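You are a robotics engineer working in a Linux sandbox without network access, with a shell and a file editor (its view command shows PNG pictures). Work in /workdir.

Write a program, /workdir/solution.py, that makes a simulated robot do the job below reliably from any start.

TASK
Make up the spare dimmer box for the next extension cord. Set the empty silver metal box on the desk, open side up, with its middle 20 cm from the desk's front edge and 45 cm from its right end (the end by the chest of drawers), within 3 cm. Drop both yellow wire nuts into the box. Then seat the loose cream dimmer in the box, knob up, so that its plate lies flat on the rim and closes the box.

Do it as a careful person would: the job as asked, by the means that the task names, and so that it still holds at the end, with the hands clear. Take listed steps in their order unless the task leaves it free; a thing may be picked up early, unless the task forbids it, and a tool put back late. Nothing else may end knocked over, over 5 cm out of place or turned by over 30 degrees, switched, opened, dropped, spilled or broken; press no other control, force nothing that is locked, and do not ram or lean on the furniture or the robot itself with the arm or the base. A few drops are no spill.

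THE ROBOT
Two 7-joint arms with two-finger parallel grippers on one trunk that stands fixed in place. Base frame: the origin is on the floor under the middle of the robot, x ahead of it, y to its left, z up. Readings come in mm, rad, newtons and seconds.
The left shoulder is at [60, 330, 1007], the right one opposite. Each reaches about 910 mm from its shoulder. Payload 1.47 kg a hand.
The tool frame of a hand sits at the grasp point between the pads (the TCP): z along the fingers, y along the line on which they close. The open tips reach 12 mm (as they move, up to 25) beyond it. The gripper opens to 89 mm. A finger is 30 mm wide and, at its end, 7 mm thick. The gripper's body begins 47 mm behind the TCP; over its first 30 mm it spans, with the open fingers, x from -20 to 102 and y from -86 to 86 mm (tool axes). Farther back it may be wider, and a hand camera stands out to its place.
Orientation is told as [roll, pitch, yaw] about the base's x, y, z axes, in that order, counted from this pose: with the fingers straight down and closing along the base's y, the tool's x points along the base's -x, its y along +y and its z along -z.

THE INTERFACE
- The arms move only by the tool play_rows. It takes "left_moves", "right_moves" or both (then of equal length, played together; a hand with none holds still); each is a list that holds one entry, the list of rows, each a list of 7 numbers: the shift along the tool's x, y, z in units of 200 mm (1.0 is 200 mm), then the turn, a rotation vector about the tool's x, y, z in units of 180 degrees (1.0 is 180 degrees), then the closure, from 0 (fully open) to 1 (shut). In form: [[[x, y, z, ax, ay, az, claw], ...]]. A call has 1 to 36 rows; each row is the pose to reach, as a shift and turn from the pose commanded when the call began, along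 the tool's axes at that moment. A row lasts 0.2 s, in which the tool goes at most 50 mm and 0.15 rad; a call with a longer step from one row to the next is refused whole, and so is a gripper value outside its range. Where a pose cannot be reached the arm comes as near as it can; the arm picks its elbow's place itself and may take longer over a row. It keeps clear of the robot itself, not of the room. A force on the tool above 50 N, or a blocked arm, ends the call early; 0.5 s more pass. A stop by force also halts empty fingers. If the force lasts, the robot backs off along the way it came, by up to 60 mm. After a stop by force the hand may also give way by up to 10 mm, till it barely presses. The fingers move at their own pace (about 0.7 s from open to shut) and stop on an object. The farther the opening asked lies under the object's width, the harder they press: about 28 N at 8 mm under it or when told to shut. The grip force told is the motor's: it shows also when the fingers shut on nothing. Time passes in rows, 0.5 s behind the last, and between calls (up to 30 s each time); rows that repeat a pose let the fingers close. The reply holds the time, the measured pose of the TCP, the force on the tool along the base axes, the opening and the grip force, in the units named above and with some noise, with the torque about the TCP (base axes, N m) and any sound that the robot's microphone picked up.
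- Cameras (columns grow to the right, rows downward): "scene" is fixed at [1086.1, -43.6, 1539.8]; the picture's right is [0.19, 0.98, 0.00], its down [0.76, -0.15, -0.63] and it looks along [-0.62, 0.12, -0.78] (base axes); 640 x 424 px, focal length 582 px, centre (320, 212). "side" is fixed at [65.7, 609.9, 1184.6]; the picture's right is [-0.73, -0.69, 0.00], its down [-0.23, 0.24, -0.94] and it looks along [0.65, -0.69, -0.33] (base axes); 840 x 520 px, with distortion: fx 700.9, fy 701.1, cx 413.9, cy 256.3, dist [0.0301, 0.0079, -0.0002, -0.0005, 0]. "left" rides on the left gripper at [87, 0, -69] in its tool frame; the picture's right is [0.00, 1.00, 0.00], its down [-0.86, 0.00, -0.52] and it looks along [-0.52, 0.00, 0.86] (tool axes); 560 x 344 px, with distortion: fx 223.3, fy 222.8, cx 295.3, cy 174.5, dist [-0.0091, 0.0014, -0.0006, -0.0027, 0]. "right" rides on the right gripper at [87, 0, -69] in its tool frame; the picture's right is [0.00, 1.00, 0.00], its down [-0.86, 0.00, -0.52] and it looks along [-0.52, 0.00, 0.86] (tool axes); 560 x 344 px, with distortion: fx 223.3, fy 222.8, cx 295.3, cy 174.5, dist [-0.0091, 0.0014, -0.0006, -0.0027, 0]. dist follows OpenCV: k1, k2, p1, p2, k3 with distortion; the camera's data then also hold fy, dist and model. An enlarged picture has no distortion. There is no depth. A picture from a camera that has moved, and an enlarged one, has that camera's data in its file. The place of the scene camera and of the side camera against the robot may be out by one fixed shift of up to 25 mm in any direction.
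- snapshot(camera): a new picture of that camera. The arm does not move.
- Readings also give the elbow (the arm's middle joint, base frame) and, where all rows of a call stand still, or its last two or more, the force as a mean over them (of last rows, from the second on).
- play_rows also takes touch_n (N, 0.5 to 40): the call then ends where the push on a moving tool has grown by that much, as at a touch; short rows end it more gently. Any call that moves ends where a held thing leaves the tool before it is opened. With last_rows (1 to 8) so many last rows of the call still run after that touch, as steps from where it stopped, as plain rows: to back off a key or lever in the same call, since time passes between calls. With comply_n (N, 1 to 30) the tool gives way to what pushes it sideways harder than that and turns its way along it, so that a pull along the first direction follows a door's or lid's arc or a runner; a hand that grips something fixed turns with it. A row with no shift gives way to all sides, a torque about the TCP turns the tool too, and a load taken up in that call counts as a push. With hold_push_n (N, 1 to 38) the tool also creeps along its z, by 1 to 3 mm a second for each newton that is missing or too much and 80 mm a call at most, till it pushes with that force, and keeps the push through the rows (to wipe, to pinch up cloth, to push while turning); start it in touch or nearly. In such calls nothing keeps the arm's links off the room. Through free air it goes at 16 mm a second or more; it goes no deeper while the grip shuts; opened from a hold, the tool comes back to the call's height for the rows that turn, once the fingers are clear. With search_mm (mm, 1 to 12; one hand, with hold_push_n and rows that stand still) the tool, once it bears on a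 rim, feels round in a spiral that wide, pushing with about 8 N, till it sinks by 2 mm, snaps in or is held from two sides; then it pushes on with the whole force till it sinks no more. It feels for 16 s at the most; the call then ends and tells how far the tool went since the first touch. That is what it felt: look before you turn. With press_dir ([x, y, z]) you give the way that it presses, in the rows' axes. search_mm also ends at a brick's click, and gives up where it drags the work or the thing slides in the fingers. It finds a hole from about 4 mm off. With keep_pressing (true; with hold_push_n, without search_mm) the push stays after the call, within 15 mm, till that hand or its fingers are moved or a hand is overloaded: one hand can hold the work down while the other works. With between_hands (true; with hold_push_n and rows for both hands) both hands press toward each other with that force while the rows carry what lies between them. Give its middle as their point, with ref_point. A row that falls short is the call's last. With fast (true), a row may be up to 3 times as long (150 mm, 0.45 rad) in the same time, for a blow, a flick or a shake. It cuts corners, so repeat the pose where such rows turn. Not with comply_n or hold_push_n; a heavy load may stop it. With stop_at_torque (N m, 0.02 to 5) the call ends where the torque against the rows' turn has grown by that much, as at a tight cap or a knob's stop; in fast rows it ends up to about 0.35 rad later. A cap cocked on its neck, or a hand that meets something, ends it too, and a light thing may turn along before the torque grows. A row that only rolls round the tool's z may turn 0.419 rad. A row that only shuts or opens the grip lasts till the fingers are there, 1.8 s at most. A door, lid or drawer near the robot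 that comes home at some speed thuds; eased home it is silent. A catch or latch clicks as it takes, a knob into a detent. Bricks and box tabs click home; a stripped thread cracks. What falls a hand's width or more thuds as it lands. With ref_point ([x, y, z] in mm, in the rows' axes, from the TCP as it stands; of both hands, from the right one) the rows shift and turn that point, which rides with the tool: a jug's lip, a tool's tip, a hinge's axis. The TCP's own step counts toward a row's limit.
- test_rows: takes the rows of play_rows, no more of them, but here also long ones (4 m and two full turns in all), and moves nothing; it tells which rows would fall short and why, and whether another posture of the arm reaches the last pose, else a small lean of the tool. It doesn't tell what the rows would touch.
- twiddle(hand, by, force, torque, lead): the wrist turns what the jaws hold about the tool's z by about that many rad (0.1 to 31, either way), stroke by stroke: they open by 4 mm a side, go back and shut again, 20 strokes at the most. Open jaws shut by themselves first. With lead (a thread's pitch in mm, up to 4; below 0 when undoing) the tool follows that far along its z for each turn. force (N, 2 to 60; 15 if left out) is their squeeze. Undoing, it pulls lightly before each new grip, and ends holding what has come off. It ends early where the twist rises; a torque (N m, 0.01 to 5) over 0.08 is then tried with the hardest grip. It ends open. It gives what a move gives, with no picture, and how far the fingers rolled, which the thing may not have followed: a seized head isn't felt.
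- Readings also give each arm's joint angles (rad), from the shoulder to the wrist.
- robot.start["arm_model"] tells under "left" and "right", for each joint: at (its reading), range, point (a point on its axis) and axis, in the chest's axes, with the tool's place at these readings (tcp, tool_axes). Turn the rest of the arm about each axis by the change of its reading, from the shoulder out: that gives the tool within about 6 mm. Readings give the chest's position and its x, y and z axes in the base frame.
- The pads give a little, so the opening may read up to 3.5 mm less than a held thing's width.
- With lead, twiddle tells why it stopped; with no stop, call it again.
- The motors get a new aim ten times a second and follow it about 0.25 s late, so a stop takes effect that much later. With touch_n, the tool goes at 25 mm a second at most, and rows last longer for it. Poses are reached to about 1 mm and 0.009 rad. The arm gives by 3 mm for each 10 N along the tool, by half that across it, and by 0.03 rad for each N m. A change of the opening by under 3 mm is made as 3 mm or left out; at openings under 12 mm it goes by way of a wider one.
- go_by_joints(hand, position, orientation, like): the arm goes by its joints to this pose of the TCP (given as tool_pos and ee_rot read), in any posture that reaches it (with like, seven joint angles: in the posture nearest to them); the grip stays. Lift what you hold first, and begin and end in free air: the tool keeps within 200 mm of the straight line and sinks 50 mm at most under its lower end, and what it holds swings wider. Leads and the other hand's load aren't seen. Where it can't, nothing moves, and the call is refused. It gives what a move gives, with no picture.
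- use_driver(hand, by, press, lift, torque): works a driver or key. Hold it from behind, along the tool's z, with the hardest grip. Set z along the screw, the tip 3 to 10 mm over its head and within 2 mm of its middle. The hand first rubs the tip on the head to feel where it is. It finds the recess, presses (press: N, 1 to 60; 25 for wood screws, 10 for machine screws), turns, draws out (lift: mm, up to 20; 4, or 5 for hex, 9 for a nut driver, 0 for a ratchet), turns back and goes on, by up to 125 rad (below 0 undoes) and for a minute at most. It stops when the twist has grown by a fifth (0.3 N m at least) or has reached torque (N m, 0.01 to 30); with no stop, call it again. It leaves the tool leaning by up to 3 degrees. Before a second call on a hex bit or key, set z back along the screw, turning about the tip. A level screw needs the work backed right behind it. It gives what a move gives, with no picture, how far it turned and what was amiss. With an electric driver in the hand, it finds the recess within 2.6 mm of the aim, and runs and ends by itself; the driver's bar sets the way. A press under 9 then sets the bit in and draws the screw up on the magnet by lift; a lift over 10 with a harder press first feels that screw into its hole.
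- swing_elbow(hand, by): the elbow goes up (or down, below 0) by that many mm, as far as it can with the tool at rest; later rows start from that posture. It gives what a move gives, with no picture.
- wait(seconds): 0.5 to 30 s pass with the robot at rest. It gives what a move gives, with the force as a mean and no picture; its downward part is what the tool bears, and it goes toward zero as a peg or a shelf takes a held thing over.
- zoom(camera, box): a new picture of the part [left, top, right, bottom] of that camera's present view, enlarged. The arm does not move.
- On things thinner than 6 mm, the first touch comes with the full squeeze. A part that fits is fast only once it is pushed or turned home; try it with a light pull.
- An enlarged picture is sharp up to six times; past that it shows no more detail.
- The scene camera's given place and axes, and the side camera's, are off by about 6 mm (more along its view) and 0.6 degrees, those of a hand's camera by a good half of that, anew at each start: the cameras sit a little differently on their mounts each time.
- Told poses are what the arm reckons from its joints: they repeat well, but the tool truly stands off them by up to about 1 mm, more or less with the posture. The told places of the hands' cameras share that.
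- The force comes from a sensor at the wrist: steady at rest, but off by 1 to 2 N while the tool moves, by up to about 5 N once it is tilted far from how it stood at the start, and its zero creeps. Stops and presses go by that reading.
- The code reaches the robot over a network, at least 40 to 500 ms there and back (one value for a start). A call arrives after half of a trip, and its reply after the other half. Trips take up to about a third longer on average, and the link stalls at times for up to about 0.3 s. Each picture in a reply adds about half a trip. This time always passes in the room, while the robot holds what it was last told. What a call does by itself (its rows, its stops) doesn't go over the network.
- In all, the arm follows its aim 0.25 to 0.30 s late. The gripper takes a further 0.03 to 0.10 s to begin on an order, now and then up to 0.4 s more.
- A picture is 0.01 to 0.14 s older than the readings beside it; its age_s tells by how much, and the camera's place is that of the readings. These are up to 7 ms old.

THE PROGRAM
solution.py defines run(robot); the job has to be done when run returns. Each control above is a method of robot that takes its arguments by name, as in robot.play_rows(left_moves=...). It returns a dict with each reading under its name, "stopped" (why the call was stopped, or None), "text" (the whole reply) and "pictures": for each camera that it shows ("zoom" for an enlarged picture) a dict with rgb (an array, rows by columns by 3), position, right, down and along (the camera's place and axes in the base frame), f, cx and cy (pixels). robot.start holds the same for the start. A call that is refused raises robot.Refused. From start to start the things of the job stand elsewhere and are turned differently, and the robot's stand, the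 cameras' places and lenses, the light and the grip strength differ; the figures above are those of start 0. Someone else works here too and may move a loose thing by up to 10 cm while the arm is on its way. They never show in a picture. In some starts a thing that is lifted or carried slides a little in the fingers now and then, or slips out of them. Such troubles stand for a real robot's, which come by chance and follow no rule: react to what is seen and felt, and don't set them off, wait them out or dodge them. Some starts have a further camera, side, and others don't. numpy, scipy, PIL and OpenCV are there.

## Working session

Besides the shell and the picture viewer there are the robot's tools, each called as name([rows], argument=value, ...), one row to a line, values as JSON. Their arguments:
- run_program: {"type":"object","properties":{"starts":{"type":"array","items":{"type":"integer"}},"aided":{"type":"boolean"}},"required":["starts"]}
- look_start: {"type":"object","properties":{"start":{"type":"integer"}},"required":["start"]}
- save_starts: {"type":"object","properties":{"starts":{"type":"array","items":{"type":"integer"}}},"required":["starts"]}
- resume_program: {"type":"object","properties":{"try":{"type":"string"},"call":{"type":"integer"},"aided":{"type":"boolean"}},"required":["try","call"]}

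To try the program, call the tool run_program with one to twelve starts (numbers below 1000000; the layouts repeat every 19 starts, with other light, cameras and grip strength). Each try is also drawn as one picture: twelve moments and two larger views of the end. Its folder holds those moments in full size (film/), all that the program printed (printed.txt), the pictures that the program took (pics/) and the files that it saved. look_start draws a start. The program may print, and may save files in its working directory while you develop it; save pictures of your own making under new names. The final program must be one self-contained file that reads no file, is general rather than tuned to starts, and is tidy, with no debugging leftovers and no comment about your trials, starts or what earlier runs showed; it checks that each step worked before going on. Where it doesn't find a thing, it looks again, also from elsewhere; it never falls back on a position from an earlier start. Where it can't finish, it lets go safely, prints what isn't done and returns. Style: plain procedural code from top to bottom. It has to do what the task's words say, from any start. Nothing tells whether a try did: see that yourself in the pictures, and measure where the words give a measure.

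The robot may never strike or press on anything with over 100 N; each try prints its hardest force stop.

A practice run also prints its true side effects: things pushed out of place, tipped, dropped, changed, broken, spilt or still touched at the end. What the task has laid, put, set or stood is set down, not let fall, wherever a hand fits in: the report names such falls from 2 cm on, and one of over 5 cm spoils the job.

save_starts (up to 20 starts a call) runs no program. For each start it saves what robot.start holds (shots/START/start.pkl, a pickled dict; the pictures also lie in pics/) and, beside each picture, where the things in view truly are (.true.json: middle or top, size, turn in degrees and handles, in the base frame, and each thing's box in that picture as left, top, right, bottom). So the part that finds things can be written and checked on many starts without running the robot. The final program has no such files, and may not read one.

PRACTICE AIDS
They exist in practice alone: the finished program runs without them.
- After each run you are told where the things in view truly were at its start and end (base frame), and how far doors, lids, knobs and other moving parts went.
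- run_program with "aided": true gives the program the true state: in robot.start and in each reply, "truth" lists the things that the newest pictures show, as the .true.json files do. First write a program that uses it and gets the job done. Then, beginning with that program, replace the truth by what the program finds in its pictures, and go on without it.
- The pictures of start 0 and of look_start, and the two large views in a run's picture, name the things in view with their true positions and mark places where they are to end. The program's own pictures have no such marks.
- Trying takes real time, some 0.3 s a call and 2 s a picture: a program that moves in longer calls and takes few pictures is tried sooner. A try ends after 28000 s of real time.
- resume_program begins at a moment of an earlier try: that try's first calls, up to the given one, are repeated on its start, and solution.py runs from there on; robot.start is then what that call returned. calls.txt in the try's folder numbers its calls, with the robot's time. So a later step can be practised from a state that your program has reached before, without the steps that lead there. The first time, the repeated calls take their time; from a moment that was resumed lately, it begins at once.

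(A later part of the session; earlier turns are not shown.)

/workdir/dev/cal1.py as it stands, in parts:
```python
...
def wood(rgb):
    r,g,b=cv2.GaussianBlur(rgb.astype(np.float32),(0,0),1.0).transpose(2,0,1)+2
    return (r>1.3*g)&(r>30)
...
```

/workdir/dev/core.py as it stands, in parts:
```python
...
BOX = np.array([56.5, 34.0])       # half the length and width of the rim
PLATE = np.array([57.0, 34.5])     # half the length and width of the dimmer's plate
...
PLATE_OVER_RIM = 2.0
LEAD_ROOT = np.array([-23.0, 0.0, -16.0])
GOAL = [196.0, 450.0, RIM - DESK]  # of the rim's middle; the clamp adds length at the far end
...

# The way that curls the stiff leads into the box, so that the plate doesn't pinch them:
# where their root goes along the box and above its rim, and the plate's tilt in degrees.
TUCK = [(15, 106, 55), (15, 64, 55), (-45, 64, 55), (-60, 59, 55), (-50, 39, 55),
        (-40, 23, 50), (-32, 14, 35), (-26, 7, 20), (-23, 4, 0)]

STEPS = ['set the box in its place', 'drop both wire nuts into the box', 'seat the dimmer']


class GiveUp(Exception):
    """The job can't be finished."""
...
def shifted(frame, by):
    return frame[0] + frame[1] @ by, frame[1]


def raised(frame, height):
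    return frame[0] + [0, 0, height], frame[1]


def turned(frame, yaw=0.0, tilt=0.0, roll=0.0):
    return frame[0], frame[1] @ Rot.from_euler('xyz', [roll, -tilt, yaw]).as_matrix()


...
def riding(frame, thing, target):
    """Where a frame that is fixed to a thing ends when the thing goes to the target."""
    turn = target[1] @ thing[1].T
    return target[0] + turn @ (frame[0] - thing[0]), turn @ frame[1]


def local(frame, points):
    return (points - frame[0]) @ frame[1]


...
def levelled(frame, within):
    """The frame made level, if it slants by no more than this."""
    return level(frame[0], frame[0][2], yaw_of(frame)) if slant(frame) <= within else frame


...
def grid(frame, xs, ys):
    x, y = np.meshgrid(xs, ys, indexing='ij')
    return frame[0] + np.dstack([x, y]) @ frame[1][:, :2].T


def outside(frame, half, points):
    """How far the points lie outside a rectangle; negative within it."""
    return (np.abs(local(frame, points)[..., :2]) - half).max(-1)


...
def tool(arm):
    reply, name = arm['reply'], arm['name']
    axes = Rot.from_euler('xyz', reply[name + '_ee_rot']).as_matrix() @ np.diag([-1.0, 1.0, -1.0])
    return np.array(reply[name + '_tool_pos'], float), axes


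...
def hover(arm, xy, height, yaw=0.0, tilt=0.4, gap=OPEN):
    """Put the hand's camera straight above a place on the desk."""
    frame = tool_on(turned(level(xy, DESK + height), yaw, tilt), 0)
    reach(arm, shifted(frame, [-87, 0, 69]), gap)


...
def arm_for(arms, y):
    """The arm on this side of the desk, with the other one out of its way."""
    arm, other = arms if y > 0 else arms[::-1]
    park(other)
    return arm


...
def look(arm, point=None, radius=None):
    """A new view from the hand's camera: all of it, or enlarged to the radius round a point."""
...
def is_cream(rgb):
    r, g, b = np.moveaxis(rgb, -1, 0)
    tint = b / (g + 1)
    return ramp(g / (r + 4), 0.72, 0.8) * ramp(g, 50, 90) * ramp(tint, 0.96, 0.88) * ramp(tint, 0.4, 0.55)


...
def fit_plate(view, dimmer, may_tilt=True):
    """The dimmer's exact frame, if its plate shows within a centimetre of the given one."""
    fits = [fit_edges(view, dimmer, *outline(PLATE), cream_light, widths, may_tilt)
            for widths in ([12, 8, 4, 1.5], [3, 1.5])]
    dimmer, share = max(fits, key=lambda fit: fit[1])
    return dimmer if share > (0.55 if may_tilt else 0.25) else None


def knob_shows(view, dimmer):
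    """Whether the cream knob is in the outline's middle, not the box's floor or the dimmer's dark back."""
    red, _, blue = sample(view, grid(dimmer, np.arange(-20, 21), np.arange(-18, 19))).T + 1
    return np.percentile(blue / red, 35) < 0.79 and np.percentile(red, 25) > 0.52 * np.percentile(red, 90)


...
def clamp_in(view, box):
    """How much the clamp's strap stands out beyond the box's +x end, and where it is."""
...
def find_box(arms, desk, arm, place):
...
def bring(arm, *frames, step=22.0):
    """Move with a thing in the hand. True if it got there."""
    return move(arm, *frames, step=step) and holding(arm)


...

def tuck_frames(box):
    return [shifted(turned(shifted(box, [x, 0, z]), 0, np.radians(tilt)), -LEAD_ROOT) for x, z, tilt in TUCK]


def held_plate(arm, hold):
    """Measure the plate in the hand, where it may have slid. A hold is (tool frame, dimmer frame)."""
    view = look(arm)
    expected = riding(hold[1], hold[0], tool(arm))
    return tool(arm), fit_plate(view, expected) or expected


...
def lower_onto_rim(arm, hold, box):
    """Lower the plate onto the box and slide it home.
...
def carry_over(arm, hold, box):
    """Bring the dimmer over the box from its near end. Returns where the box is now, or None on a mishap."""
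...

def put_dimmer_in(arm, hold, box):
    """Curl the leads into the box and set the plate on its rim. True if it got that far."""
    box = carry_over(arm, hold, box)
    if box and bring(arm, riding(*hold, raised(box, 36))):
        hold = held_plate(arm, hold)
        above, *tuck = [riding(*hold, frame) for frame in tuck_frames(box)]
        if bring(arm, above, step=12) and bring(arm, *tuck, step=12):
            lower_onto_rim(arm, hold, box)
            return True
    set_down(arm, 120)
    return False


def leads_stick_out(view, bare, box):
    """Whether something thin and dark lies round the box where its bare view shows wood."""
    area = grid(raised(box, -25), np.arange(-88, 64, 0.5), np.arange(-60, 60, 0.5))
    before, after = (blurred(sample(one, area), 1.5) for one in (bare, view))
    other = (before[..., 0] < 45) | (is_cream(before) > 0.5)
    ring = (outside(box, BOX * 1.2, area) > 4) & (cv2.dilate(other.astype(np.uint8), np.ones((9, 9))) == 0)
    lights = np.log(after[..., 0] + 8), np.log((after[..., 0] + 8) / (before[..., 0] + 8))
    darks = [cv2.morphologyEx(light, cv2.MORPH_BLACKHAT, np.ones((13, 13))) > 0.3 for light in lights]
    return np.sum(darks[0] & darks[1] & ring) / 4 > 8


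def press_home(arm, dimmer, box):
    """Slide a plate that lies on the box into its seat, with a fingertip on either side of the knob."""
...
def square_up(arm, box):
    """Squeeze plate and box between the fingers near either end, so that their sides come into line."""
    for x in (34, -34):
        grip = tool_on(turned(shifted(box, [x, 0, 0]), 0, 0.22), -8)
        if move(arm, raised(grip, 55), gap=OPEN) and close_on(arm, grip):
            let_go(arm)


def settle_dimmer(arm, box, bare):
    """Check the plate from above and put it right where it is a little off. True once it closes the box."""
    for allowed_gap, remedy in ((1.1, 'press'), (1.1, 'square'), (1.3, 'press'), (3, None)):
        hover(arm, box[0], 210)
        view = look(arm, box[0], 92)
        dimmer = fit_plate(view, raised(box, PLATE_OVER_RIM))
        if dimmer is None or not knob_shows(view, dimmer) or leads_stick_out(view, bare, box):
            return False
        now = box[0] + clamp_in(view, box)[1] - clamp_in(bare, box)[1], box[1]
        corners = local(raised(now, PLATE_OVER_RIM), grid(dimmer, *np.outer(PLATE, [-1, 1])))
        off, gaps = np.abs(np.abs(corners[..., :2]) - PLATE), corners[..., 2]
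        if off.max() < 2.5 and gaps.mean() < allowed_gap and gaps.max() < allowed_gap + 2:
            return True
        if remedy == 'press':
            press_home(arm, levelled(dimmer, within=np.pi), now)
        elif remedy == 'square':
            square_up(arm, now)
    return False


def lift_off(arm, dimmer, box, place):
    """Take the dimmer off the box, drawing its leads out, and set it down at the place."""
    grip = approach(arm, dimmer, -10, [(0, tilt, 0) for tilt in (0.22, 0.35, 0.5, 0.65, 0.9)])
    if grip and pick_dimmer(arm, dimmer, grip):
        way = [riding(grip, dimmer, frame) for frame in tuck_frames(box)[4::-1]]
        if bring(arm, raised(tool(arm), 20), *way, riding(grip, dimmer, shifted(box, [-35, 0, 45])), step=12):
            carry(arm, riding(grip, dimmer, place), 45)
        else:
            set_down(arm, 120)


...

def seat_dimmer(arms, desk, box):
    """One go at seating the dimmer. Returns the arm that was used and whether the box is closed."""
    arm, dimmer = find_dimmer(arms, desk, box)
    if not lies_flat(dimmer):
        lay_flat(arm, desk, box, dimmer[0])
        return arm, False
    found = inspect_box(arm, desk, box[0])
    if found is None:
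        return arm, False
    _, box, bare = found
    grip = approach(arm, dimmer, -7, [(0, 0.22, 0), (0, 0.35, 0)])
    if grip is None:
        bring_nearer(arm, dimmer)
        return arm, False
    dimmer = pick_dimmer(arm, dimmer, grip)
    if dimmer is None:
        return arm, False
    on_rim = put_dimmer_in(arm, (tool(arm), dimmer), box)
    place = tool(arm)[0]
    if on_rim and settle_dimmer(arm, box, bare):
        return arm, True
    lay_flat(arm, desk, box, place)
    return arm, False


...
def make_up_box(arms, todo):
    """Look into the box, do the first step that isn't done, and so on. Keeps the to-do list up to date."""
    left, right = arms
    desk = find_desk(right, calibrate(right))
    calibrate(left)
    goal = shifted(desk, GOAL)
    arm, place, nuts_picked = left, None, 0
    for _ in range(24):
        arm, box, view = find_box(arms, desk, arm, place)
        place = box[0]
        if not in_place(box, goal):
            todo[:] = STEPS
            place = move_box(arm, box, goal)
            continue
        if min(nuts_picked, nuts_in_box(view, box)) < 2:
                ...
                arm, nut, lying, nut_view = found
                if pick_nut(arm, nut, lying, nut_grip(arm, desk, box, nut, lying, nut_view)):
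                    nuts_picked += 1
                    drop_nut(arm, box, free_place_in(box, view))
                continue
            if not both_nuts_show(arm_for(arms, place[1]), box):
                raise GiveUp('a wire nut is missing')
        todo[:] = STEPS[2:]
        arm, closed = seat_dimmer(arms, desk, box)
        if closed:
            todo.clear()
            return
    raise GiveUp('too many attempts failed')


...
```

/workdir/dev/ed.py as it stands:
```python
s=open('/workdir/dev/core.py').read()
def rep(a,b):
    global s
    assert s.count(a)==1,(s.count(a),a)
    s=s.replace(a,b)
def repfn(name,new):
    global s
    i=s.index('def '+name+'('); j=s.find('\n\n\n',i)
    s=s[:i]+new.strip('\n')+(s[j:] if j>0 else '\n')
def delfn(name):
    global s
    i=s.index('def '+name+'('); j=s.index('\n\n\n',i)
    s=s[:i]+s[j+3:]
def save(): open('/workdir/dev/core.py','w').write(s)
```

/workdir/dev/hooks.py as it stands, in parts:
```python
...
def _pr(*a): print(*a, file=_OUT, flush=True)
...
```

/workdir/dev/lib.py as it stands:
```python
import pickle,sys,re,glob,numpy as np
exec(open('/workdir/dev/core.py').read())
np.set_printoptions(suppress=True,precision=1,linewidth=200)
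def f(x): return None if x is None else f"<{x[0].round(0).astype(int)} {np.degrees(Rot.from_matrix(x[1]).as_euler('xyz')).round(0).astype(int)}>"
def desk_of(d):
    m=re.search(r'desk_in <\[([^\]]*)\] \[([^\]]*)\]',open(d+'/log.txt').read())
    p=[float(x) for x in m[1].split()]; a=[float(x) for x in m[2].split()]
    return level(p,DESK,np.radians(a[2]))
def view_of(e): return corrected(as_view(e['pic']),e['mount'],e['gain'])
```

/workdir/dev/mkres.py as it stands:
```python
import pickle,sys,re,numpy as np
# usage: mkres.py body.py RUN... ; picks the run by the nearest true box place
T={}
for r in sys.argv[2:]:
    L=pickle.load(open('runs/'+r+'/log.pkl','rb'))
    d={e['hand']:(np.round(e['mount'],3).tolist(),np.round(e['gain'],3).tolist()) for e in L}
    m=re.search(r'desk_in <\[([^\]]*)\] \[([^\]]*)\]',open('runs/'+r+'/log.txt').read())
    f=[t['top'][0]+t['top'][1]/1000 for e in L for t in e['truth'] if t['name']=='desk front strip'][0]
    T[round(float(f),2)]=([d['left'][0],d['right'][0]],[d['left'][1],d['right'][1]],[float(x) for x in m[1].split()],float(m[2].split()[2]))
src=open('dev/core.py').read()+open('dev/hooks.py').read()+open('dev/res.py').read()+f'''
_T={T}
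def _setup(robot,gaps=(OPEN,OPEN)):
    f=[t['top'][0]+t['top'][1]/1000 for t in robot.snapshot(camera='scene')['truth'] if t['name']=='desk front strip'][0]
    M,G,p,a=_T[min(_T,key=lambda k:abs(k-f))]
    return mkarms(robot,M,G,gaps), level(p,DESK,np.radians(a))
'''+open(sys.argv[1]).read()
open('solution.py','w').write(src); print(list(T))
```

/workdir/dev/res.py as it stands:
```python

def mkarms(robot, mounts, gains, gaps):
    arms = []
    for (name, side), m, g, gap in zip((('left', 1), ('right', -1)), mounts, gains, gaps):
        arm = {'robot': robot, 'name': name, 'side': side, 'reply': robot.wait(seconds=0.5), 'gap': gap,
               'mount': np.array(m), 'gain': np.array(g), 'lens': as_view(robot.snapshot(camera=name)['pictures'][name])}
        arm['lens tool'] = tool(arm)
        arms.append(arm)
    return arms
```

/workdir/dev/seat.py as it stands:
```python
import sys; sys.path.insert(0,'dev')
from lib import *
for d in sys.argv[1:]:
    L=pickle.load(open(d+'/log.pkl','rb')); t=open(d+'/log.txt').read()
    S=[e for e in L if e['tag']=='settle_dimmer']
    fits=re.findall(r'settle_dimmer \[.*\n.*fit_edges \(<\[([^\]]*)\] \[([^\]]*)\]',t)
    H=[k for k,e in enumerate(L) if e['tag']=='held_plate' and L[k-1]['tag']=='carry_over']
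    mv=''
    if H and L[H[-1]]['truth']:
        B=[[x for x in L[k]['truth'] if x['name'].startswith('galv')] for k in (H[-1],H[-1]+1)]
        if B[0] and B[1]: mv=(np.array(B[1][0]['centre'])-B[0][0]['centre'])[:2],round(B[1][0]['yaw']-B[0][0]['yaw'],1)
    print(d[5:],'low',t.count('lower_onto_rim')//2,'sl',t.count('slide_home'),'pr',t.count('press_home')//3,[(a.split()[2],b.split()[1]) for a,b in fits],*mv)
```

```bash
cd /workdir/dev && python3 - <<'E'
from ed import *
rep('''# The way that curls the stiff leads into the box, so that the plate doesn't pinch them:
# where their root goes along the box and above its rim, and the plate's tilt in degrees.
TUCK = [(15, 106, 55), (15, 64, 55), (-45, 64, 55), (-60, 59, 55), (-50, 39, 55),
        (-40, 23, 50), (-32, 14, 35), (-26, 7, 20), (-23, 4, 0)]
''','''# The way that curls the stiff leads into the box, so that the plate doesn't pinch them:
# where their root goes along the box and above its rim, and the plate's tilt in degrees.
# The deeper sweep gathers leads that are bent already.
CURL = [(15, 106, 55), (15, 64, 55), (-45, 64, 55), (-60, 59, 55), (-50, 39, 55)]
SWEEP = [(15, 39, 55), (15, 24, 55), (-40, 24, 55)]
FOLD = [(-40, 23, 50), (-32, 14, 35), (-26, 7, 20), (-23, 4, 0)]
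''')
rep('''def tuck_frames(box):
    return [shifted(turned(shifted(box, [x, 0, z]), 0, np.radians(tilt)), -LEAD_ROOT) for x, z, tilt in TUCK]''',
'''def tuck_frames(box, way):
    return [shifted(turned(shifted(box, [x, 0, z]), 0, np.radians(tilt)), -LEAD_ROOT) for x, z, tilt in way]''')
rep("def put_dimmer_in(arm, hold, box):","def put_dimmer_in(arm, hold, box, way):")
rep("for frame in tuck_frames(box)]","for frame in tuck_frames(box, way)]")
rep("tuck_frames(box)[4::-1]","tuck_frames(box, CURL[::-1])")
rep("""    other = (before[..., 0] < 45) | (is_cream(before) > 0.5)
    ring = (outside(box, BOX * 1.2, area) > 4) & (cv2.dilate(other.astype(np.uint8), np.ones((9, 9))) == 0)
""","""    ring = outside(box, BOX * 1.2, area) > 4
""")
rep('"""Whether something thin and dark lies round the box where its bare view shows wood."""','"""Whether something thin and dark lies round the box that the view of the bare box doesn\'t show."""')
rep("np.arange(-88, 64, 0.5)","np.arange(-92, 64, 0.5)")
repfn('settle_dimmer','''
def settle_dimmer(arm, box, bare, last_go):
    """Check the plate from above and put it right where it is a little off. True once it closes the box."""
    for allowed_gap, remedy in ((1.1, 'press'), (1.1, 'square'), (1.3, 'press'), (3, None)):
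        hover(arm, box[0], 210)
        view = look(arm, box[0], 92)
        dimmer = fit_plate(view, raised(box, PLATE_OVER_RIM))
        pinched = leads_stick_out(view, bare, box)
        if dimmer is None or not knob_shows(view, dimmer) or (pinched and not last_go):
            return False
        now = box[0] + clamp_in(view, box)[1] - clamp_in(bare, box)[1], box[1]
        corners = local(raised(now, PLATE_OVER_RIM), grid(dimmer, *np.outer(PLATE, [-1, 1])))
        off, gaps = np.abs(np.abs(corners[..., :2]) - PLATE), corners[..., 2]
        if off.max() < 2.5 and gaps.mean() < allowed_gap and gaps.max() < allowed_gap + 2:
            if pinched:
                raise GiveUp('a bent lead stays caught under the plate')
            return True
        if remedy == 'press':
            press_home(arm, levelled(dimmer, within=np.pi), now)
        elif remedy == 'square':
            square_up(arm, now)
    return False
''')
rep("def seat_dimmer(arms, desk, box):","def seat_dimmer(arms, desk, box, earlier_goes):")
rep("on_rim = put_dimmer_in(arm, (tool(arm), dimmer), box)","on_rim = put_dimmer_in(arm, (tool(arm), dimmer), box, CURL + (SWEEP if earlier_goes else []) + FOLD)")
rep("settle_dimmer(arm, box, bare):\n        return arm, True","settle_dimmer(arm, box, bare, last_go=earlier_goes > 5):\n        return arm, True")
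rep("arm, place, nuts_picked = left, None, 0","arm, place, nuts_picked, dimmer_goes = left, None, 0, 0")
rep("""        arm, closed = seat_dimmer(arms, desk, box)
""","""        arm, closed = seat_dimmer(arms, desk, box, dimmer_goes)
        dimmer_goes += 1
""")
save()
E
cat > r1.py <<'E'
def _run(robot):
    arms,desk=_setup(robot); arm=arms[1]; _pr('FAULT')
    for k in range(3):
        arm,box,view=find_box(arms,desk,arm_for(arms,-1),shifted(desk,GOAL)[0])
        arm,ok=seat_dimmer(arms,desk,box,1+k)
        if ok: print('ok',k); break
E
cd ..; python3 dev/mkres.py dev/r1.py 028_start2016 027_start2014 027_start2017 026_start2005; for r in 027_start2014 027_start2017 026_start2005; do n=$(grep "LOOK" runs/$r/log.txt | grep -n inspect_dimmer | head -1 | cut -d: -f1); grep zoom runs/$r/calls.txt | sed -n ${n}p; done
```

```text
[600.35, 600.45, 550.45, 650.4]
71 124.6 s zoom
69 107.2 s zoom
71 118.2 s zoom
```

resume_program(try="028_start2016", call=188, aided=true)

```text
start 2016: the program ran to its end; ended at 440 s after 67 calls; force stops 0; side effects: none; picture: runs/029_start2016/film.png
truly, at the start (base frame, mm): galvanized metal box middle [700.0, 213.0, 780.0], turned -90.0 degrees; desk front strip top [600.0, 350.0, 760.0], turned -90.0 degrees; yellow wire nut middle [525.0, -26.0, 769.0], turned 124.0 degrees; yellow wire nut middle [479.0, -7.0, 769.0], turned -81.0 degrees; cream dimmer middle [620.0, -431.0, 773.0], turned 41.0 degrees; loyalty card middle [824.0, 664.0, 760.0], turned -101.0 degrees
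truly, at the end (base frame, mm): galvanized metal box middle [666.0, -67.0, 780.0], turned 3.0 degrees; desk front strip top [600.0, 350.0, 760.0], turned -90.0 degrees; yellow wire nut middle [690.0, -74.0, 772.0], turned 130.0 degrees; yellow wire nut middle [686.0, -40.0, 772.0], turned 107.0 degrees; cream dimmer middle [659.0, -67.0, 793.0], turned 3.0 degrees; second plate screw middle [617.0, -70.0, 806.0], turned to 0.2 degrees (shut 1080.0, open 0.0); cream dimmer knob middle [659.0, -67.0, 814.0], turned to 0.0 degrees (shut 0.0, open 300.0); spare dimmer lead middle [612.0, -74.0, 782.0]; spare dimmer lead middle [629.0, -91.0, 783.0]; first plate screw middle [700.0, -65.0, 806.0], turned to 0.0 degrees (shut 1080.0, open 0.0); far clamp screw middle [724.0, -52.0, 787.0], turned to 0.0 degrees (shut 720.0, open 0.0); near clamp screw middle [726.0, -75.0, 787.0], turned to 0.0 degrees (shut 720.0, open 0.0); clamp strap middle [725.0, -63.0, 785.0], slid to 0.1 (shut 2.0, open 0.0); string light bundle middle [846.0, -62.0, 782.0], turned -78.0 degrees; short screwdriver middle [790.0, -268.0, 769.0], turned -82.0 degrees; string light wire middle [898.0, -155.0, 766.0]
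truly, parts that move: cream dimmer knob turns from 0 (shut) to 300 (open) degrees: 0 at the start, 0 to 0 on the way, 0 at the end; second plate screw turns from 1080 (shut) to 0 (open) degrees: -0 at the start, -0 to 0.2 on the way, 0.2 at the end; near clamp screw turns from 720 (shut) to 0 (open) degrees: -0 at the start, -0 to -0 on the way, 0 at the end; clamp strap slides from 2 (shut) to 0 (open) mm: 0.1 at the start, 0.1 to 0.1 on the way, 0.1 at the end; wire stripper handle turns from 0 (shut) to 18 (open) degrees: 0 at the start, 0 to 0 on the way, 0 at the end; spinner wheel turns from 0 (shut) to 360 (open) degrees: -0 at the start, -0 to -0 on the way, -0 at the end; far clamp screw turns from 720 (shut) to 0 (open) degrees: 0 at the start, 0 to 0 on the way, 0 at the end; first plate screw turns from 1080 (shut) to 0 (open) degrees: 0 at the start, 0 to 0 on the way, 0 at the end
ok 0
```

resume_program(try="028_start2016", call=132, aided=true)

```text
start 2016: the program ran to its end; ended at 292 s after 33 calls; force stops 0; side effects: none; picture: runs/030_start2016/film.png
truly, at the start (base frame, mm): galvanized metal box middle [700.0, 213.0, 780.0], turned -90.0 degrees; desk front strip top [600.0, 350.0, 760.0], turned -90.0 degrees; yellow wire nut middle [525.0, -26.0, 769.0], turned 124.0 degrees; yellow wire nut middle [479.0, -7.0, 769.0], turned -81.0 degrees; cream dimmer middle [620.0, -431.0, 773.0], turned 41.0 degrees; loyalty card middle [824.0, 664.0, 760.0], turned -101.0 degrees
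truly, at the end (base frame, mm): galvanized metal box middle [667.0, -63.0, 780.0], turned 1.0 degrees; desk front strip top [600.0, 350.0, 760.0], turned -90.0 degrees; yellow wire nut middle [690.0, -71.0, 772.0], turned 128.0 degrees; yellow wire nut middle [688.0, -37.0, 772.0], turned 104.0 degrees; cream dimmer middle [660.0, -63.0, 793.0], turned 1.0 degrees; second plate screw middle [618.0, -64.0, 806.0], turned to 0.0 degrees (shut 1080.0, open 0.0); cream dimmer knob middle [660.0, -63.0, 814.0], turned to 0.0 degrees (shut 0.0, open 300.0); spare dimmer lead middle [612.0, -67.0, 778.0]; spare dimmer lead middle [624.0, -78.0, 771.0]; first plate screw middle [701.0, -62.0, 806.0], turned to 0.0 degrees (shut 1080.0, open 0.0); near clamp screw middle [726.0, -73.0, 787.0], turned to 0.0 degrees (shut 720.0, open 0.0); far clamp screw middle [726.0, -50.0, 787.0], turned to 0.0 degrees (shut 720.0, open 0.0); clamp strap middle [726.0, -61.0, 785.0], slid to 0.1 (shut 2.0, open 0.0); string light bundle middle [846.0, -62.0, 782.0], turned -78.0 degrees; short screwdriver middle [790.0, -268.0, 769.0], turned -82.0 degrees; string light wire middle [898.0, -155.0, 766.0]
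truly, parts that move: cream dimmer knob turns from 0 (shut) to 300 (open) degrees: 0 at the start, 0 to 0 on the way, 0 at the end; second plate screw turns from 1080 (shut) to 0 (open) degrees: -0 at the start, -0 to -0 on the way, 0 at the end; near clamp screw turns from 720 (shut) to 0 (open) degrees: -0 at the start, -0 to -0 on the way, 0 at the end; clamp strap slides from 2 (shut) to 0 (open) mm: 0.1 at the start, 0.1 to 0.1 on the way, 0.1 at the end; wire stripper handle turns from 0 (shut) to 18 (open) degrees: 0 at the start, 0 to 0 on the way, 0 at the end; spinner wheel turns from 0 (shut) to 360 (open) degrees: -0 at the start, -0 to -0 on the way, -0 at the end; far clamp screw turns from 720 (shut) to 0 (open) degrees: 0 at the start, 0 to 0 on the way, 0 at the end; first plate screw turns from 1080 (shut) to 0 (open) degrees: 0 at the start, 0 to 0 on the way, 0 at the end
ok 0
```

resume_program(try="027_start2014", call=71, aided=true)

```text
start 2014: the program ran to its end; ended at 195 s after 35 calls; force stops 0; side effects: none; picture: runs/031_start2014/film.png
truly, at the start (base frame, mm): galvanized metal box middle [682.0, 225.0, 780.0], turned -90.0 degrees; desk front strip top [600.0, 450.0, 760.0], turned -90.0 degrees; yellow wire nut middle [677.0, 327.0, 769.0], turned -146.0 degrees; yellow wire nut middle [467.0, -262.0, 769.0], turned 0.0 degrees; cream dimmer middle [652.0, -223.0, 773.0], turned -171.0 degrees; cream dimmer knob middle [652.0, -223.0, 794.0], turned to 0.0 degrees (shut 0.0, open 300.0); clamp strap middle [682.0, 166.0, 785.0], slid to 0.1 (shut 2.0, open 0.0); spare dimmer lead middle [722.0, -201.0, 762.0]; spare dimmer lead middle [725.0, -222.0, 762.0]
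truly, at the end (base frame, mm): galvanized metal box middle [667.0, 34.0, 780.0], turned 0.0 degrees; desk front strip top [600.0, 450.0, 760.0], turned -90.0 degrees; yellow wire nut middle [691.0, 44.0, 772.0], turned -144.0 degrees; yellow wire nut middle [691.0, 25.0, 772.0], turned 0.0 degrees; cream dimmer middle [660.0, 34.0, 793.0], turned 0.0 degrees; second plate screw middle [619.0, 33.0, 806.0], turned to 0.0 degrees (shut 1080.0, open 0.0); cream dimmer knob middle [660.0, 34.0, 814.0], turned to 0.0 degrees (shut 0.0, open 300.0); spare dimmer lead middle [627.0, 14.0, 774.0]; spare dimmer lead middle [627.0, 53.0, 774.0]; first plate screw middle [702.0, 34.0, 806.0], turned to -0.0 degrees (shut 1080.0, open 0.0); near clamp screw middle [727.0, 23.0, 787.0], turned to 0.0 degrees (shut 720.0, open 0.0); far clamp screw middle [727.0, 46.0, 787.0], turned to 0.0 degrees (shut 720.0, open 0.0); clamp strap middle [727.0, 34.0, 785.0], slid to 0.1 (shut 2.0, open 0.0); string light bundle middle [846.0, 38.0, 782.0], turned -78.0 degrees; short screwdriver middle [790.0, -168.0, 769.0], turned -82.0 degrees; string light wire middle [898.0, -55.0, 766.0]
truly, parts that move: cream dimmer knob turns from 0 (shut) to 300 (open) degrees: 0 at the start, 0 to 0 on the way, 0 at the end; clamp strap slides from 2 (shut) to 0 (open) mm: 0.1 at the start, 0.1 to 0.1 on the way, 0.1 at the end; wire stripper handle turns from 0 (shut) to 18 (open) degrees: 0 at the start, 0 to 0 on the way, 0 at the end; spinner wheel turns from 0 (shut) to 360 (open) degrees: -0 at the start, -0 to -0 on the way, -0 at the end; first plate screw turns from 1080 (shut) to 0 (open) degrees: -0 at the start, -0 to -0 on the way, -0 at the end; second plate screw turns from 1080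 (shut) to 0 (open) degrees: -0 at the start, -0 to -0 on the way, 0 at the end; near clamp screw turns from 720 (shut) to 0 (open) degrees: 0 at the start, 0 to 0 on the way, 0 at the end; far clamp screw turns from 720 (shut) to 0 (open) degrees: 0 at the start, 0 to 0 on the way, 0 at the end
ok 0
```

resume_program(try="027_start2017", call=69, aided=true)

```text
start 2017: the program ran to its end; ended at 165 s after 34 calls; force stops 0; side effects: none; picture: runs/032_start2017/film.png
truly, at the start (base frame, mm): galvanized metal box middle [563.0, 323.0, 780.0], turned -90.0 degrees; desk front strip top [550.0, 450.0, 760.0], turned -90.0 degrees; yellow wire nut middle [667.0, 139.0, 769.0], turned -48.0 degrees; yellow wire nut middle [447.0, -249.0, 769.0], turned 70.0 degrees; cream dimmer middle [650.0, -321.0, 773.0], turned 97.0 degrees; first plate screw middle [645.0, -280.0, 786.0], turned to -0.0 degrees (shut 1080.0, open 0.0); cream dimmer knob middle [650.0, -321.0, 794.0], turned to 0.0 degrees (shut 0.0, open 300.0); second plate screw middle [655.0, -362.0, 786.0], turned to -0.0 degrees (shut 1080.0, open 0.0); short screwdriver middle [740.0, -168.0, 769.0], turned -82.0 degrees; near clamp screw middle [552.0, 264.0, 787.0], turned to -0.0 degrees (shut 720.0, open 0.0); spare dimmer lead middle [648.0, -395.0, 762.0]; clamp strap middle [563.0, 264.0, 785.0], slid to 0.1 (shut 2.0, open 0.0); far clamp screw middle [575.0, 264.0, 787.0], turned to -0.0 degrees (shut 720.0, open 0.0); spare dimmer lead middle [669.0, -392.0, 762.0]; electrical tape roll middle [760.0, -340.0, 769.0], turned -90.0 degrees
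truly, at the end (base frame, mm): galvanized metal box middle [613.0, 32.0, 780.0], turned 0.0 degrees; desk front strip top [550.0, 450.0, 760.0], turned -90.0 degrees; yellow wire nut middle [637.0, 56.0, 768.0], turned -48.0 degrees; yellow wire nut middle [636.0, 22.0, 772.0], turned 73.0 degrees; cream dimmer middle [606.0, 32.0, 793.0], turned 0.0 degrees; second plate screw middle [564.0, 32.0, 806.0], turned to -0.0 degrees (shut 1080.0, open 0.0); cream dimmer knob middle [606.0, 32.0, 814.0], turned to 0.0 degrees (shut 0.0, open 300.0); spare dimmer lead middle [568.0, 16.0, 772.0]; spare dimmer lead middle [569.0, 48.0, 772.0]; first plate screw middle [647.0, 31.0, 806.0], turned to -0.0 degrees (shut 1080.0, open 0.0); near clamp screw middle [672.0, 20.0, 787.0], turned to 0.0 degrees (shut 720.0, open 0.0); far clamp screw middle [672.0, 43.0, 787.0], turned to 0.0 degrees (shut 720.0, open 0.0); clamp strap middle [672.0, 32.0, 785.0], slid to 0.1 (shut 2.0, open 0.0); string light bundle middle [796.0, 38.0, 782.0], turned -78.0 degrees; short screwdriver middle [740.0, -168.0, 769.0], turned -82.0 degrees; string light wire middle [848.0, -55.0, 766.0]
truly, parts that move: first plate screw turns from 1080 (shut) to 0 (open) degrees: -0 at the start, -0 to -0 on the way, -0 at the end; cream dimmer knob turns from 0 (shut) to 300 (open) degrees: 0 at the start, 0 to 0 on the way, 0 at the end; second plate screw turns from 1080 (shut) to 0 (open) degrees: -0 at the start, -0 to -0 on the way, -0 at the end; near clamp screw turns from 720 (shut) to 0 (open) degrees: -0 at the start, -0 to -0 on the way, 0 at the end; clamp strap slides from 2 (shut) to 0 (open) mm: 0.1 at the start, 0.1 to 0.1 on the way, 0.1 at the end; far clamp screw turns from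 720 (shut) to 0 (open) degrees: -0 at the start, -0 to -0 on the way, 0 at the end; wire stripper handle turns from 0 (shut) to 18 (open) degrees: 0 at the start, 0 to 0 on the way, 0 at the end
ok 0
```

resume_program(try="026_start2005", call=71, aided=true)

```text
start 2005: the program ran to its end; ended at 180 s after 34 calls; force stops 0; side effects: none; picture: runs/033_start2005/film.png
truly, at the start (base frame, mm): galvanized metal box middle [696.0, 219.0, 780.0], turned -90.0 degrees; desk front strip top [650.0, 400.0, 760.0], turned -90.0 degrees; yellow wire nut middle [557.0, -38.0, 769.0], turned -142.0 degrees; yellow wire nut middle [611.0, 64.0, 769.0], turned 147.0 degrees; cream dimmer middle [601.0, -225.0, 773.0], turned 112.0 degrees; first plate screw middle [585.0, -187.0, 786.0], turned to -0.0 degrees (shut 1080.0, open 0.0); near clamp screw middle [685.0, 160.0, 787.0], turned to -0.0 degrees (shut 720.0, open 0.0); clamp strap middle [696.0, 160.0, 785.0], slid to 0.1 (shut 2.0, open 0.0); cream dimmer knob middle [601.0, -225.0, 794.0], turned to 0.0 degrees (shut 0.0, open 300.0); far clamp screw middle [707.0, 160.0, 787.0], turned to -0.0 degrees (shut 720.0, open 0.0); second plate screw middle [617.0, -263.0, 786.0], turned to -0.0 degrees (shut 1080.0, open 0.0); spare dimmer lead middle [619.0, -296.0, 762.0]; spare dimmer lead middle [638.0, -289.0, 762.0]; extension cord middle [870.0, 247.0, 764.0]; extension cord middle [910.0, 384.0, 766.0]
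truly, at the end (base frame, mm): galvanized metal box middle [716.0, -16.0, 780.0], turned 1.0 degrees; desk front strip top [650.0, 400.0, 760.0], turned -90.0 degrees; yellow wire nut middle [739.0, -23.0, 772.0], turned -137.0 degrees; yellow wire nut middle [742.0, -4.0, 772.0], turned 146.0 degrees; cream dimmer middle [709.0, -16.0, 793.0], turned 2.0 degrees; second plate screw middle [667.0, -17.0, 806.0], turned to 0.0 degrees (shut 1080.0, open 0.0); cream dimmer knob middle [709.0, -16.0, 814.0], turned to 0.0 degrees (shut 0.0, open 300.0); spare dimmer lead middle [663.0, -21.0, 774.0]; spare dimmer lead middle [674.0, -1.0, 773.0]; first plate screw middle [750.0, -15.0, 806.0], turned to -0.0 degrees (shut 1080.0, open 0.0); far clamp screw middle [775.0, -3.0, 787.0], turned to 0.0 degrees (shut 720.0, open 0.0); near clamp screw middle [776.0, -26.0, 787.0], turned to 0.0 degrees (shut 720.0, open 0.0); clamp strap middle [775.0, -15.0, 785.0], slid to 0.1 (shut 2.0, open 0.0); string light bundle middle [896.0, -12.0, 782.0], turned -78.0 degrees; short screwdriver middle [840.0, -218.0, 769.0], turned -82.0 degrees; string light wire middle [948.0, -104.0, 766.0]
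truly, parts that move: first plate screw turns from 1080 (shut) to 0 (open) degrees: -0 at the start, -0 to -0 on the way, -0 at the end; near clamp screw turns from 720 (shut) to 0 (open) degrees: -0 at the start, -0 to -0 on the way, 0 at the end; clamp strap slides from 2 (shut) to 0 (open) mm: 0.1 at the start, 0.1 to 0.1 on the way, 0.1 at the end; cream dimmer knob turns from 0 (shut) to 300 (open) degrees: 0 at the start, 0 to 0 on the way, 0 at the end; far clamp screw turns from 720 (shut) to 0 (open) degrees: -0 at the start, -0 to -0 on the way, 0 at the end; second plate screw turns from 1080 (shut) to 0 (open) degrees: -0 at the start, -0 to -0 on the way, 0 at the end; wire stripper handle turns from 0 (shut) to 18 (open) degrees: 0 at the start, 0 to 0 on the way, 0 at the end
ok 0
```

```bash
cd /workdir && python3 dev/seat.py runs/029_* runs/03* | tr -d "'" | cut -c1-200
```

```text
029_start2016 low 5 sl 3 pr 1 [(805., -0.5), (804.2, -1.5), (803.2, -0.4)] [0. 0.] 0.0
030_start2016 low 1 sl 1 pr 0 [(803.2, -0.4)] [0. 0.] 0.0
031_start2014 low 1 sl 1 pr 0 [(802.8, -0.5)] [0. 0.] 0.0
032_start2017 low 1 sl 1 pr 0 [(802.9, -0.2)] [0. 0.] 0.0
033_start2005 low 1 sl 1 pr 0 [(803.2, -0.3)] [0. 0.] 0.0
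```

```bash
cd /workdir && cat > dev/r2.py <<'E'
def put_dimmer_in(arm, hold, box, way):
    box = carry_over(arm, hold, box)
    bring(arm, riding(*hold, raised(box, 36)))
    hold = held_plate(arm, hold)
    F = [riding(*hold, frame) for frame in tuck_frames(box, way)]
    for part in (F[:1], F[1:4], F[4:6], F[6:]):
        bring(arm, *part, step=12)
        T = arm['robot'].snapshot(camera='scene')['truth']
        _pr('  TRUTH', [(t['name'][:5], t['centre'], t.get('yaw'), t.get('corners')[1:3] if 'lead' in t['name'] else '') for t in T if t['name'][:5] in ('galva', 'spare')])
    lower_onto_rim(arm, hold, box)
    return True
def _run(robot):
    arms,desk=_setup(robot); arm=arms[1]; _pr('FAULT')
    arm,box,view=find_box(arms,desk,arm_for(arms,-1),shifted(desk,GOAL)[0])
    print(seat_dimmer(arms,desk,box,0)[1])
E
python3 dev/mkres.py dev/r2.py 027_start2020; for r in 027_start2020; do n=$(grep "LOOK" runs/$r/log.txt | grep -n inspect_dimmer | head -1 | cut -d: -f1); grep zoom runs/$r/calls.txt | sed -n ${n}p; done; grep "^bring" runs/027_start2020/log.txt | tail -4 | sed 's/  */ /g'
```

```text
[600.35]
84 137.8 s zoom
bring r OK t 152.0 [619.5 -69. 843. 0. -0.22 -0.01] e [ 0.2 0.5 -0.4] F [0.0, -0.3, -0.9] o 68.8 Q [0.4, 0.5, 0.1, 1.8, -0.2, 0.7, 0.6] E [231, -252, 1238]
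bring r OK t 153.8 [654. -70.3 843.5 0. -0.22 -0.01] e [-0.1 -0.5 0.1] F [-0.1, -0.1, -0.5] o 68.8 Q [0.4, 0.6, 0.1, 1.6, -0.2, 0.7, 0.6] E [251, -247, 1220]
bring r OK t 157.2 [663.3 -70.1 937.7 0. -1.19 -0.02] e [0.1 0. 0.2] F [-1.1, -1.9, -0.5] o 68.8 Q [1.6, 1.3, -1.6, 2.1, -0.8, -0.5, 2.0] E [105, -47, 1092]
bring r OK t 164.0 [654.3 -70. 828. 0. -0.24 -0.02] e [ 0.1 -0. -0. ] F [-0.4, -0.4, -1.1] o 68.8 Q [0.3, 0.6, 0.2, 1.7, -0.3, 0.7, 0.7] E [260, -257, 1215]
```

resume_program(try="027_start2020", call=84, aided=true)

```text
start 2020: the program ran to its end; ended at 193 s after 38 calls; force stops 0; side effects: none; picture: runs/034_start2020/film.png
truly, at the start (base frame, mm): galvanized metal box middle [705.0, 344.0, 780.0], turned -90.0 degrees; desk front strip top [600.0, 350.0, 760.0], turned -90.0 degrees; yellow wire nut middle [502.0, 261.0, 769.0], turned 18.0 degrees; yellow wire nut middle [550.0, -39.0, 769.0], turned 43.0 degrees; cream dimmer middle [604.0, -220.0, 773.0], turned -41.0 degrees; second plate screw middle [572.0, -193.0, 786.0], turned to -0.0 degrees (shut 1080.0, open 0.0); spare dimmer lead middle [542.0, -181.0, 762.0]; spare dimmer lead middle [556.0, -165.0, 762.0]; cream dimmer knob middle [604.0, -220.0, 794.0], turned to 0.0 degrees (shut 0.0, open 300.0); first plate screw middle [635.0, -247.0, 786.0], turned to -0.0 degrees (shut 1080.0, open 0.0); short screwdriver middle [790.0, -268.0, 769.0], turned -82.0 degrees
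truly, at the end (base frame, mm): galvanized metal box middle [665.0, -70.0, 780.0], turned 0.0 degrees; desk front strip top [600.0, 350.0, 760.0], turned -90.0 degrees; yellow wire nut middle [690.0, -57.0, 768.0], turned -66.0 degrees; yellow wire nut middle [690.0, -80.0, 772.0], turned 42.0 degrees; cream dimmer middle [658.0, -70.0, 793.0], turned 0.0 degrees; second plate screw middle [616.0, -70.0, 806.0], turned to 0.0 degrees (shut 1080.0, open 0.0); cream dimmer knob middle [658.0, -70.0, 814.0], turned to 0.0 degrees (shut 0.0, open 300.0); spare dimmer lead middle [627.0, -90.0, 772.0]; spare dimmer lead middle [628.0, -50.0, 772.0]; first plate screw middle [699.0, -70.0, 806.0], turned to -0.0 degrees (shut 1080.0, open 0.0); near clamp screw middle [724.0, -82.0, 787.0], turned to 0.0 degrees (shut 720.0, open 0.0); far clamp screw middle [725.0, -59.0, 787.0], turned to 0.0 degrees (shut 720.0, open 0.0); clamp strap middle [724.0, -70.0, 785.0], slid to 0.1 (shut 2.0, open 0.0); string light bundle middle [846.0, -62.0, 782.0], turned -78.0 degrees; short screwdriver middle [790.0, -268.0, 769.0], turned -82.0 degrees; string light wire middle [898.0, -155.0, 766.0]
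truly, parts that move: second plate screw turns from 1080 (shut) to 0 (open) degrees: -0 at the start, -0 to -0 on the way, 0 at the end; cream dimmer knob turns from 0 (shut) to 300 (open) degrees: 0 at the start, 0 to 0 on the way, 0 at the end; first plate screw turns from 1080 (shut) to 0 (open) degrees: -0 at the start, -0 to -0 on the way, -0 at the end; near clamp screw turns from 720 (shut) to 0 (open) degrees: -0 at the start, -0 to -0 on the way, 0 at the end; clamp strap slides from 2 (shut) to 0 (open) mm: 0.1 at the start, 0.1 to 0.1 on the way, 0.1 at the end; far clamp screw turns from 720 (shut) to 0 (open) degrees: -0 at the start, -0 to -0 on the way, 0 at the end; wire stripper handle turns from 0 (shut) to 18 (open) degrees: 0 at the start, 0 to 0 on the way, 0 at the end; white dimmer knob turns from 0 (shut) to 300 (open) degrees: 0 at the start, 0 to 0 on the way, 0 at the end
True
```

```bash
cd /workdir && grep -e "^bring" -e TRUTH runs/034_start2020/log.txt | sed -e 's/  */ /g' -e 's/\.0//g' -e "s/'//g" | tail -8; for d in runs/02[67]_*; do echo -n "${d:14} "; grep "^bring" $d/log.txt | tail -2 | head -1| sed -e 's/  */ /g' -e 's/.*t [0-9.]* \[/[/' -e 's/ e .* Q/ Q/' | cut -c1-100; done
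```

```text
bring r OK t 169.5 [663.6 -70. 938. 01 -1.2 -02] e [0.3 0. 0.5] F [-1.4, -1.4, -0.6] o 68.8 Q [1.6, 1.2, -1.5, 2.1, -0.5, -0.4, 1.7] E [103, -55, 1112]
 TRUTH [(galva, [663, -70, 780], 0, ), (spare, [650, -81, 862], None, [[671, -78, 907], [626, -83, 817]]), (spare, [650, -60, 862], None, [[627, -58, 817], [627, -58, 817]])]
bring r OK t 173.3 [588.9 -69.6 890.2 01 -1.2 -03] e [ 0.6 -0.7 -0.3] F [-1.1, -1.5, -0.6] o 68.8 Q [1.8, 1.3, -1.5, 2.4, -0.4, -0.5, 1.7] E [35, -40, 1070]
 TRUTH [(galva, [663, -70, 780], 0, ), (spare, [602, -80, 812], None, [[591, -78, 846], [591, -78, 841]]), (spare, [602, -59, 812], None, [[620, -56, 766], [591, -61, 841]])]
bring r OK t 175.5 [610.6 -68.7 854.9 -01 -1.11 -0. ] e [-0.5 0.6 -0.1] F [-0.9, -1.5, -0.5] o 68.8 Q [1.7, 1.3, -1.4, 2.3, -0.4, -0.5, 1.7] E [74, -41, 1081]
 TRUTH [(galva, [663, -70, 780], 0, ), (spare, [624, -55, 785], None, [[661, -47, 764], [607, -59, 796]]), (spare, [623, -86, 785], None, [[608, -77, 811], [607, -80, 796]])]
bring r OK t 178.6 [654.7 -70.3 828.3 0. -0.24 -02] e [ 0.5 -0.4 0.4] F [0.1, -0.2, -0.6] o 68.8 Q [0.4, 0.6, 0.1, 1.7, -0.2, 0.7, 0.6] E [256, -251, 1216]
 TRUTH [(galva, [663, -70, 780], 0, ), (spare, [630, -52, 776], None, [[666, -41, 764], [610, -54, 776]]), (spare, [628, -88, 777], None, [[611, -80, 789], [609, -85, 776]])]
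2000 2001 [660.4 -65.9 940.4 -0.03 -1.14 0.02] Q [1.6, 1.0, -1.3, 2.2, -0.3, -0.3, 1.2] E [108, -80, 1162]
2002 [664. -15.3 940.7 -0.01 -1.17 -0. ] Q [1.6, 1.2, -1.5, 1.8, -1.3, -0.4, 2.4] E [108, -54, 1107]
2003 [661.1 -66.6 941.8 0.02 -1.11 0. ] Q [1.2, 0.5, -0.8, 1.9, -2.1, 0.2, 2.6] E [157, -189, 1250]
2004 [662.1 -17. 941.6 -0.01 -1.15 0.01] Q [1.6, 1.1, -1.4, 2.0, -0.8, -0.3, 1.9] E [105, -68, 1142]
2005 [715.8 -16.2 937.4 0.01 -1.19 0. ] Q [1.4, 1.2, -1.4, 1.8, -0.8, -0.3, 1.9] E [151, -67, 1115]
2006 [665.5 31.8 939.3 -0. -1.19 -0. ] Q [1.2, 0.6, -0.7, 1.8, -1.7, 0.4, 2.3] E [165, -156, 1224]
2007 [716.7 31.6 940.8 -0.01 -1.19 -0.01] Q [1.4, 1.1, -1.2, 1.7, -0.0, -0.1, 1.1] E [143, -64, 1113]
2008 [713. -16.1 943.8 -0.01 -1.17 0.01] Q [1.4, 1.0, -1.2, 1.9, -0.2, -0.2, 1.2] E [146, -78, 1139]
2009 [711.7 30. 941.1 -0.02 -1.14 -0.01] Q [1.3, 0.9, -1.0, 1.6, -1.1, 0.1, 2.0] E [170, -109, 1172]
2010 [610.8 -70.3 939.4 -0.01 -1.2 -0.01] Q [0.8, 0.2, -0.3, 2.2, -2.1, 0.6, 2.5] E [146, -254, 1280]
2011 [713.5 32.2 938.3 -0.02 -1.19 0.01] Q [0.9, 0.7, -0.4, 1.6, -1.8, 0.4, 2.2] E [215, -177, 1209]
2000 [714.4 33.5 942.3 -0.01 -1.15 0.04] Q [1.4, 1.0, -1.1, 1.7, -0.9, -0.1, 1.8] E [162, -90, 1152]
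2012 [615.1 35. 939.5 -0. -1.2 0. ] Q [1.5, 0.6, -0.9, 1.9, -1.7, 0.4, 2.4] E [116, -144, 1233]
2013 [712.9 -16.2 939.1 -0. -1.19 0. ] Q [1.4, 1.1, -1.3, 1.9, -0.4, -0.2, 1.4] E [144, -72, 1127]
2014 [666.1 35. 937.8 -0.01 -1.2 0.02] Q [1.5, 1.0, -1.3, 1.7, -1.4, -0.0, 2.4] E [121, -81, 1158]
2015 2016 [664.6 -69.1 940.2 -0.01 -1.15 -0.01] Q [1.6, 1.2, -1.5, 2.0, -0.9, -0.4, 2.0] E [112, -59, 1118]
2017 [610. 32.1 939.8 0.01 -1.16 -0.01] Q [1.1, 0.4, -0.4, 1.9, -1.8, 0.6, 2.3] E [151, -196, 1256]
2018 [663.5 -68.4 940.8 -0.01 -1.09 -0.01] Q [1.5, 0.9, -1.3, 2.1, -0.4, -0.3, 1.3] E [117, -94, 1180]
2019 [708.5 33.1 939.6 -0.01 -1.16 0.02] Q [1.4, 1.0, -1.2, 1.8, -0.3, -0.1, 1.4] E [146, -75, 1136]
2020 [663.3 -70.1 937.7 0. -1.19 -0.02] Q [1.6, 1.3, -1.6, 2.1, -0.8, -0.5, 2.0] E [105, -47, 1092]
2021 [664.2 -12.7 939. -0.03 -1.19 0.01] Q [1.4, 0.7, -1.0, 1.8, -1.8, 0.2, 2.6] E [138, -128, 1210]
2022 [666.7 -70.7 940.2 -0.01 -1.17 -0. ] Q [1.6, 1.1, -1.4, 2.1, -0.5, -0.4, 1.5] E [111, -67, 1137]
```

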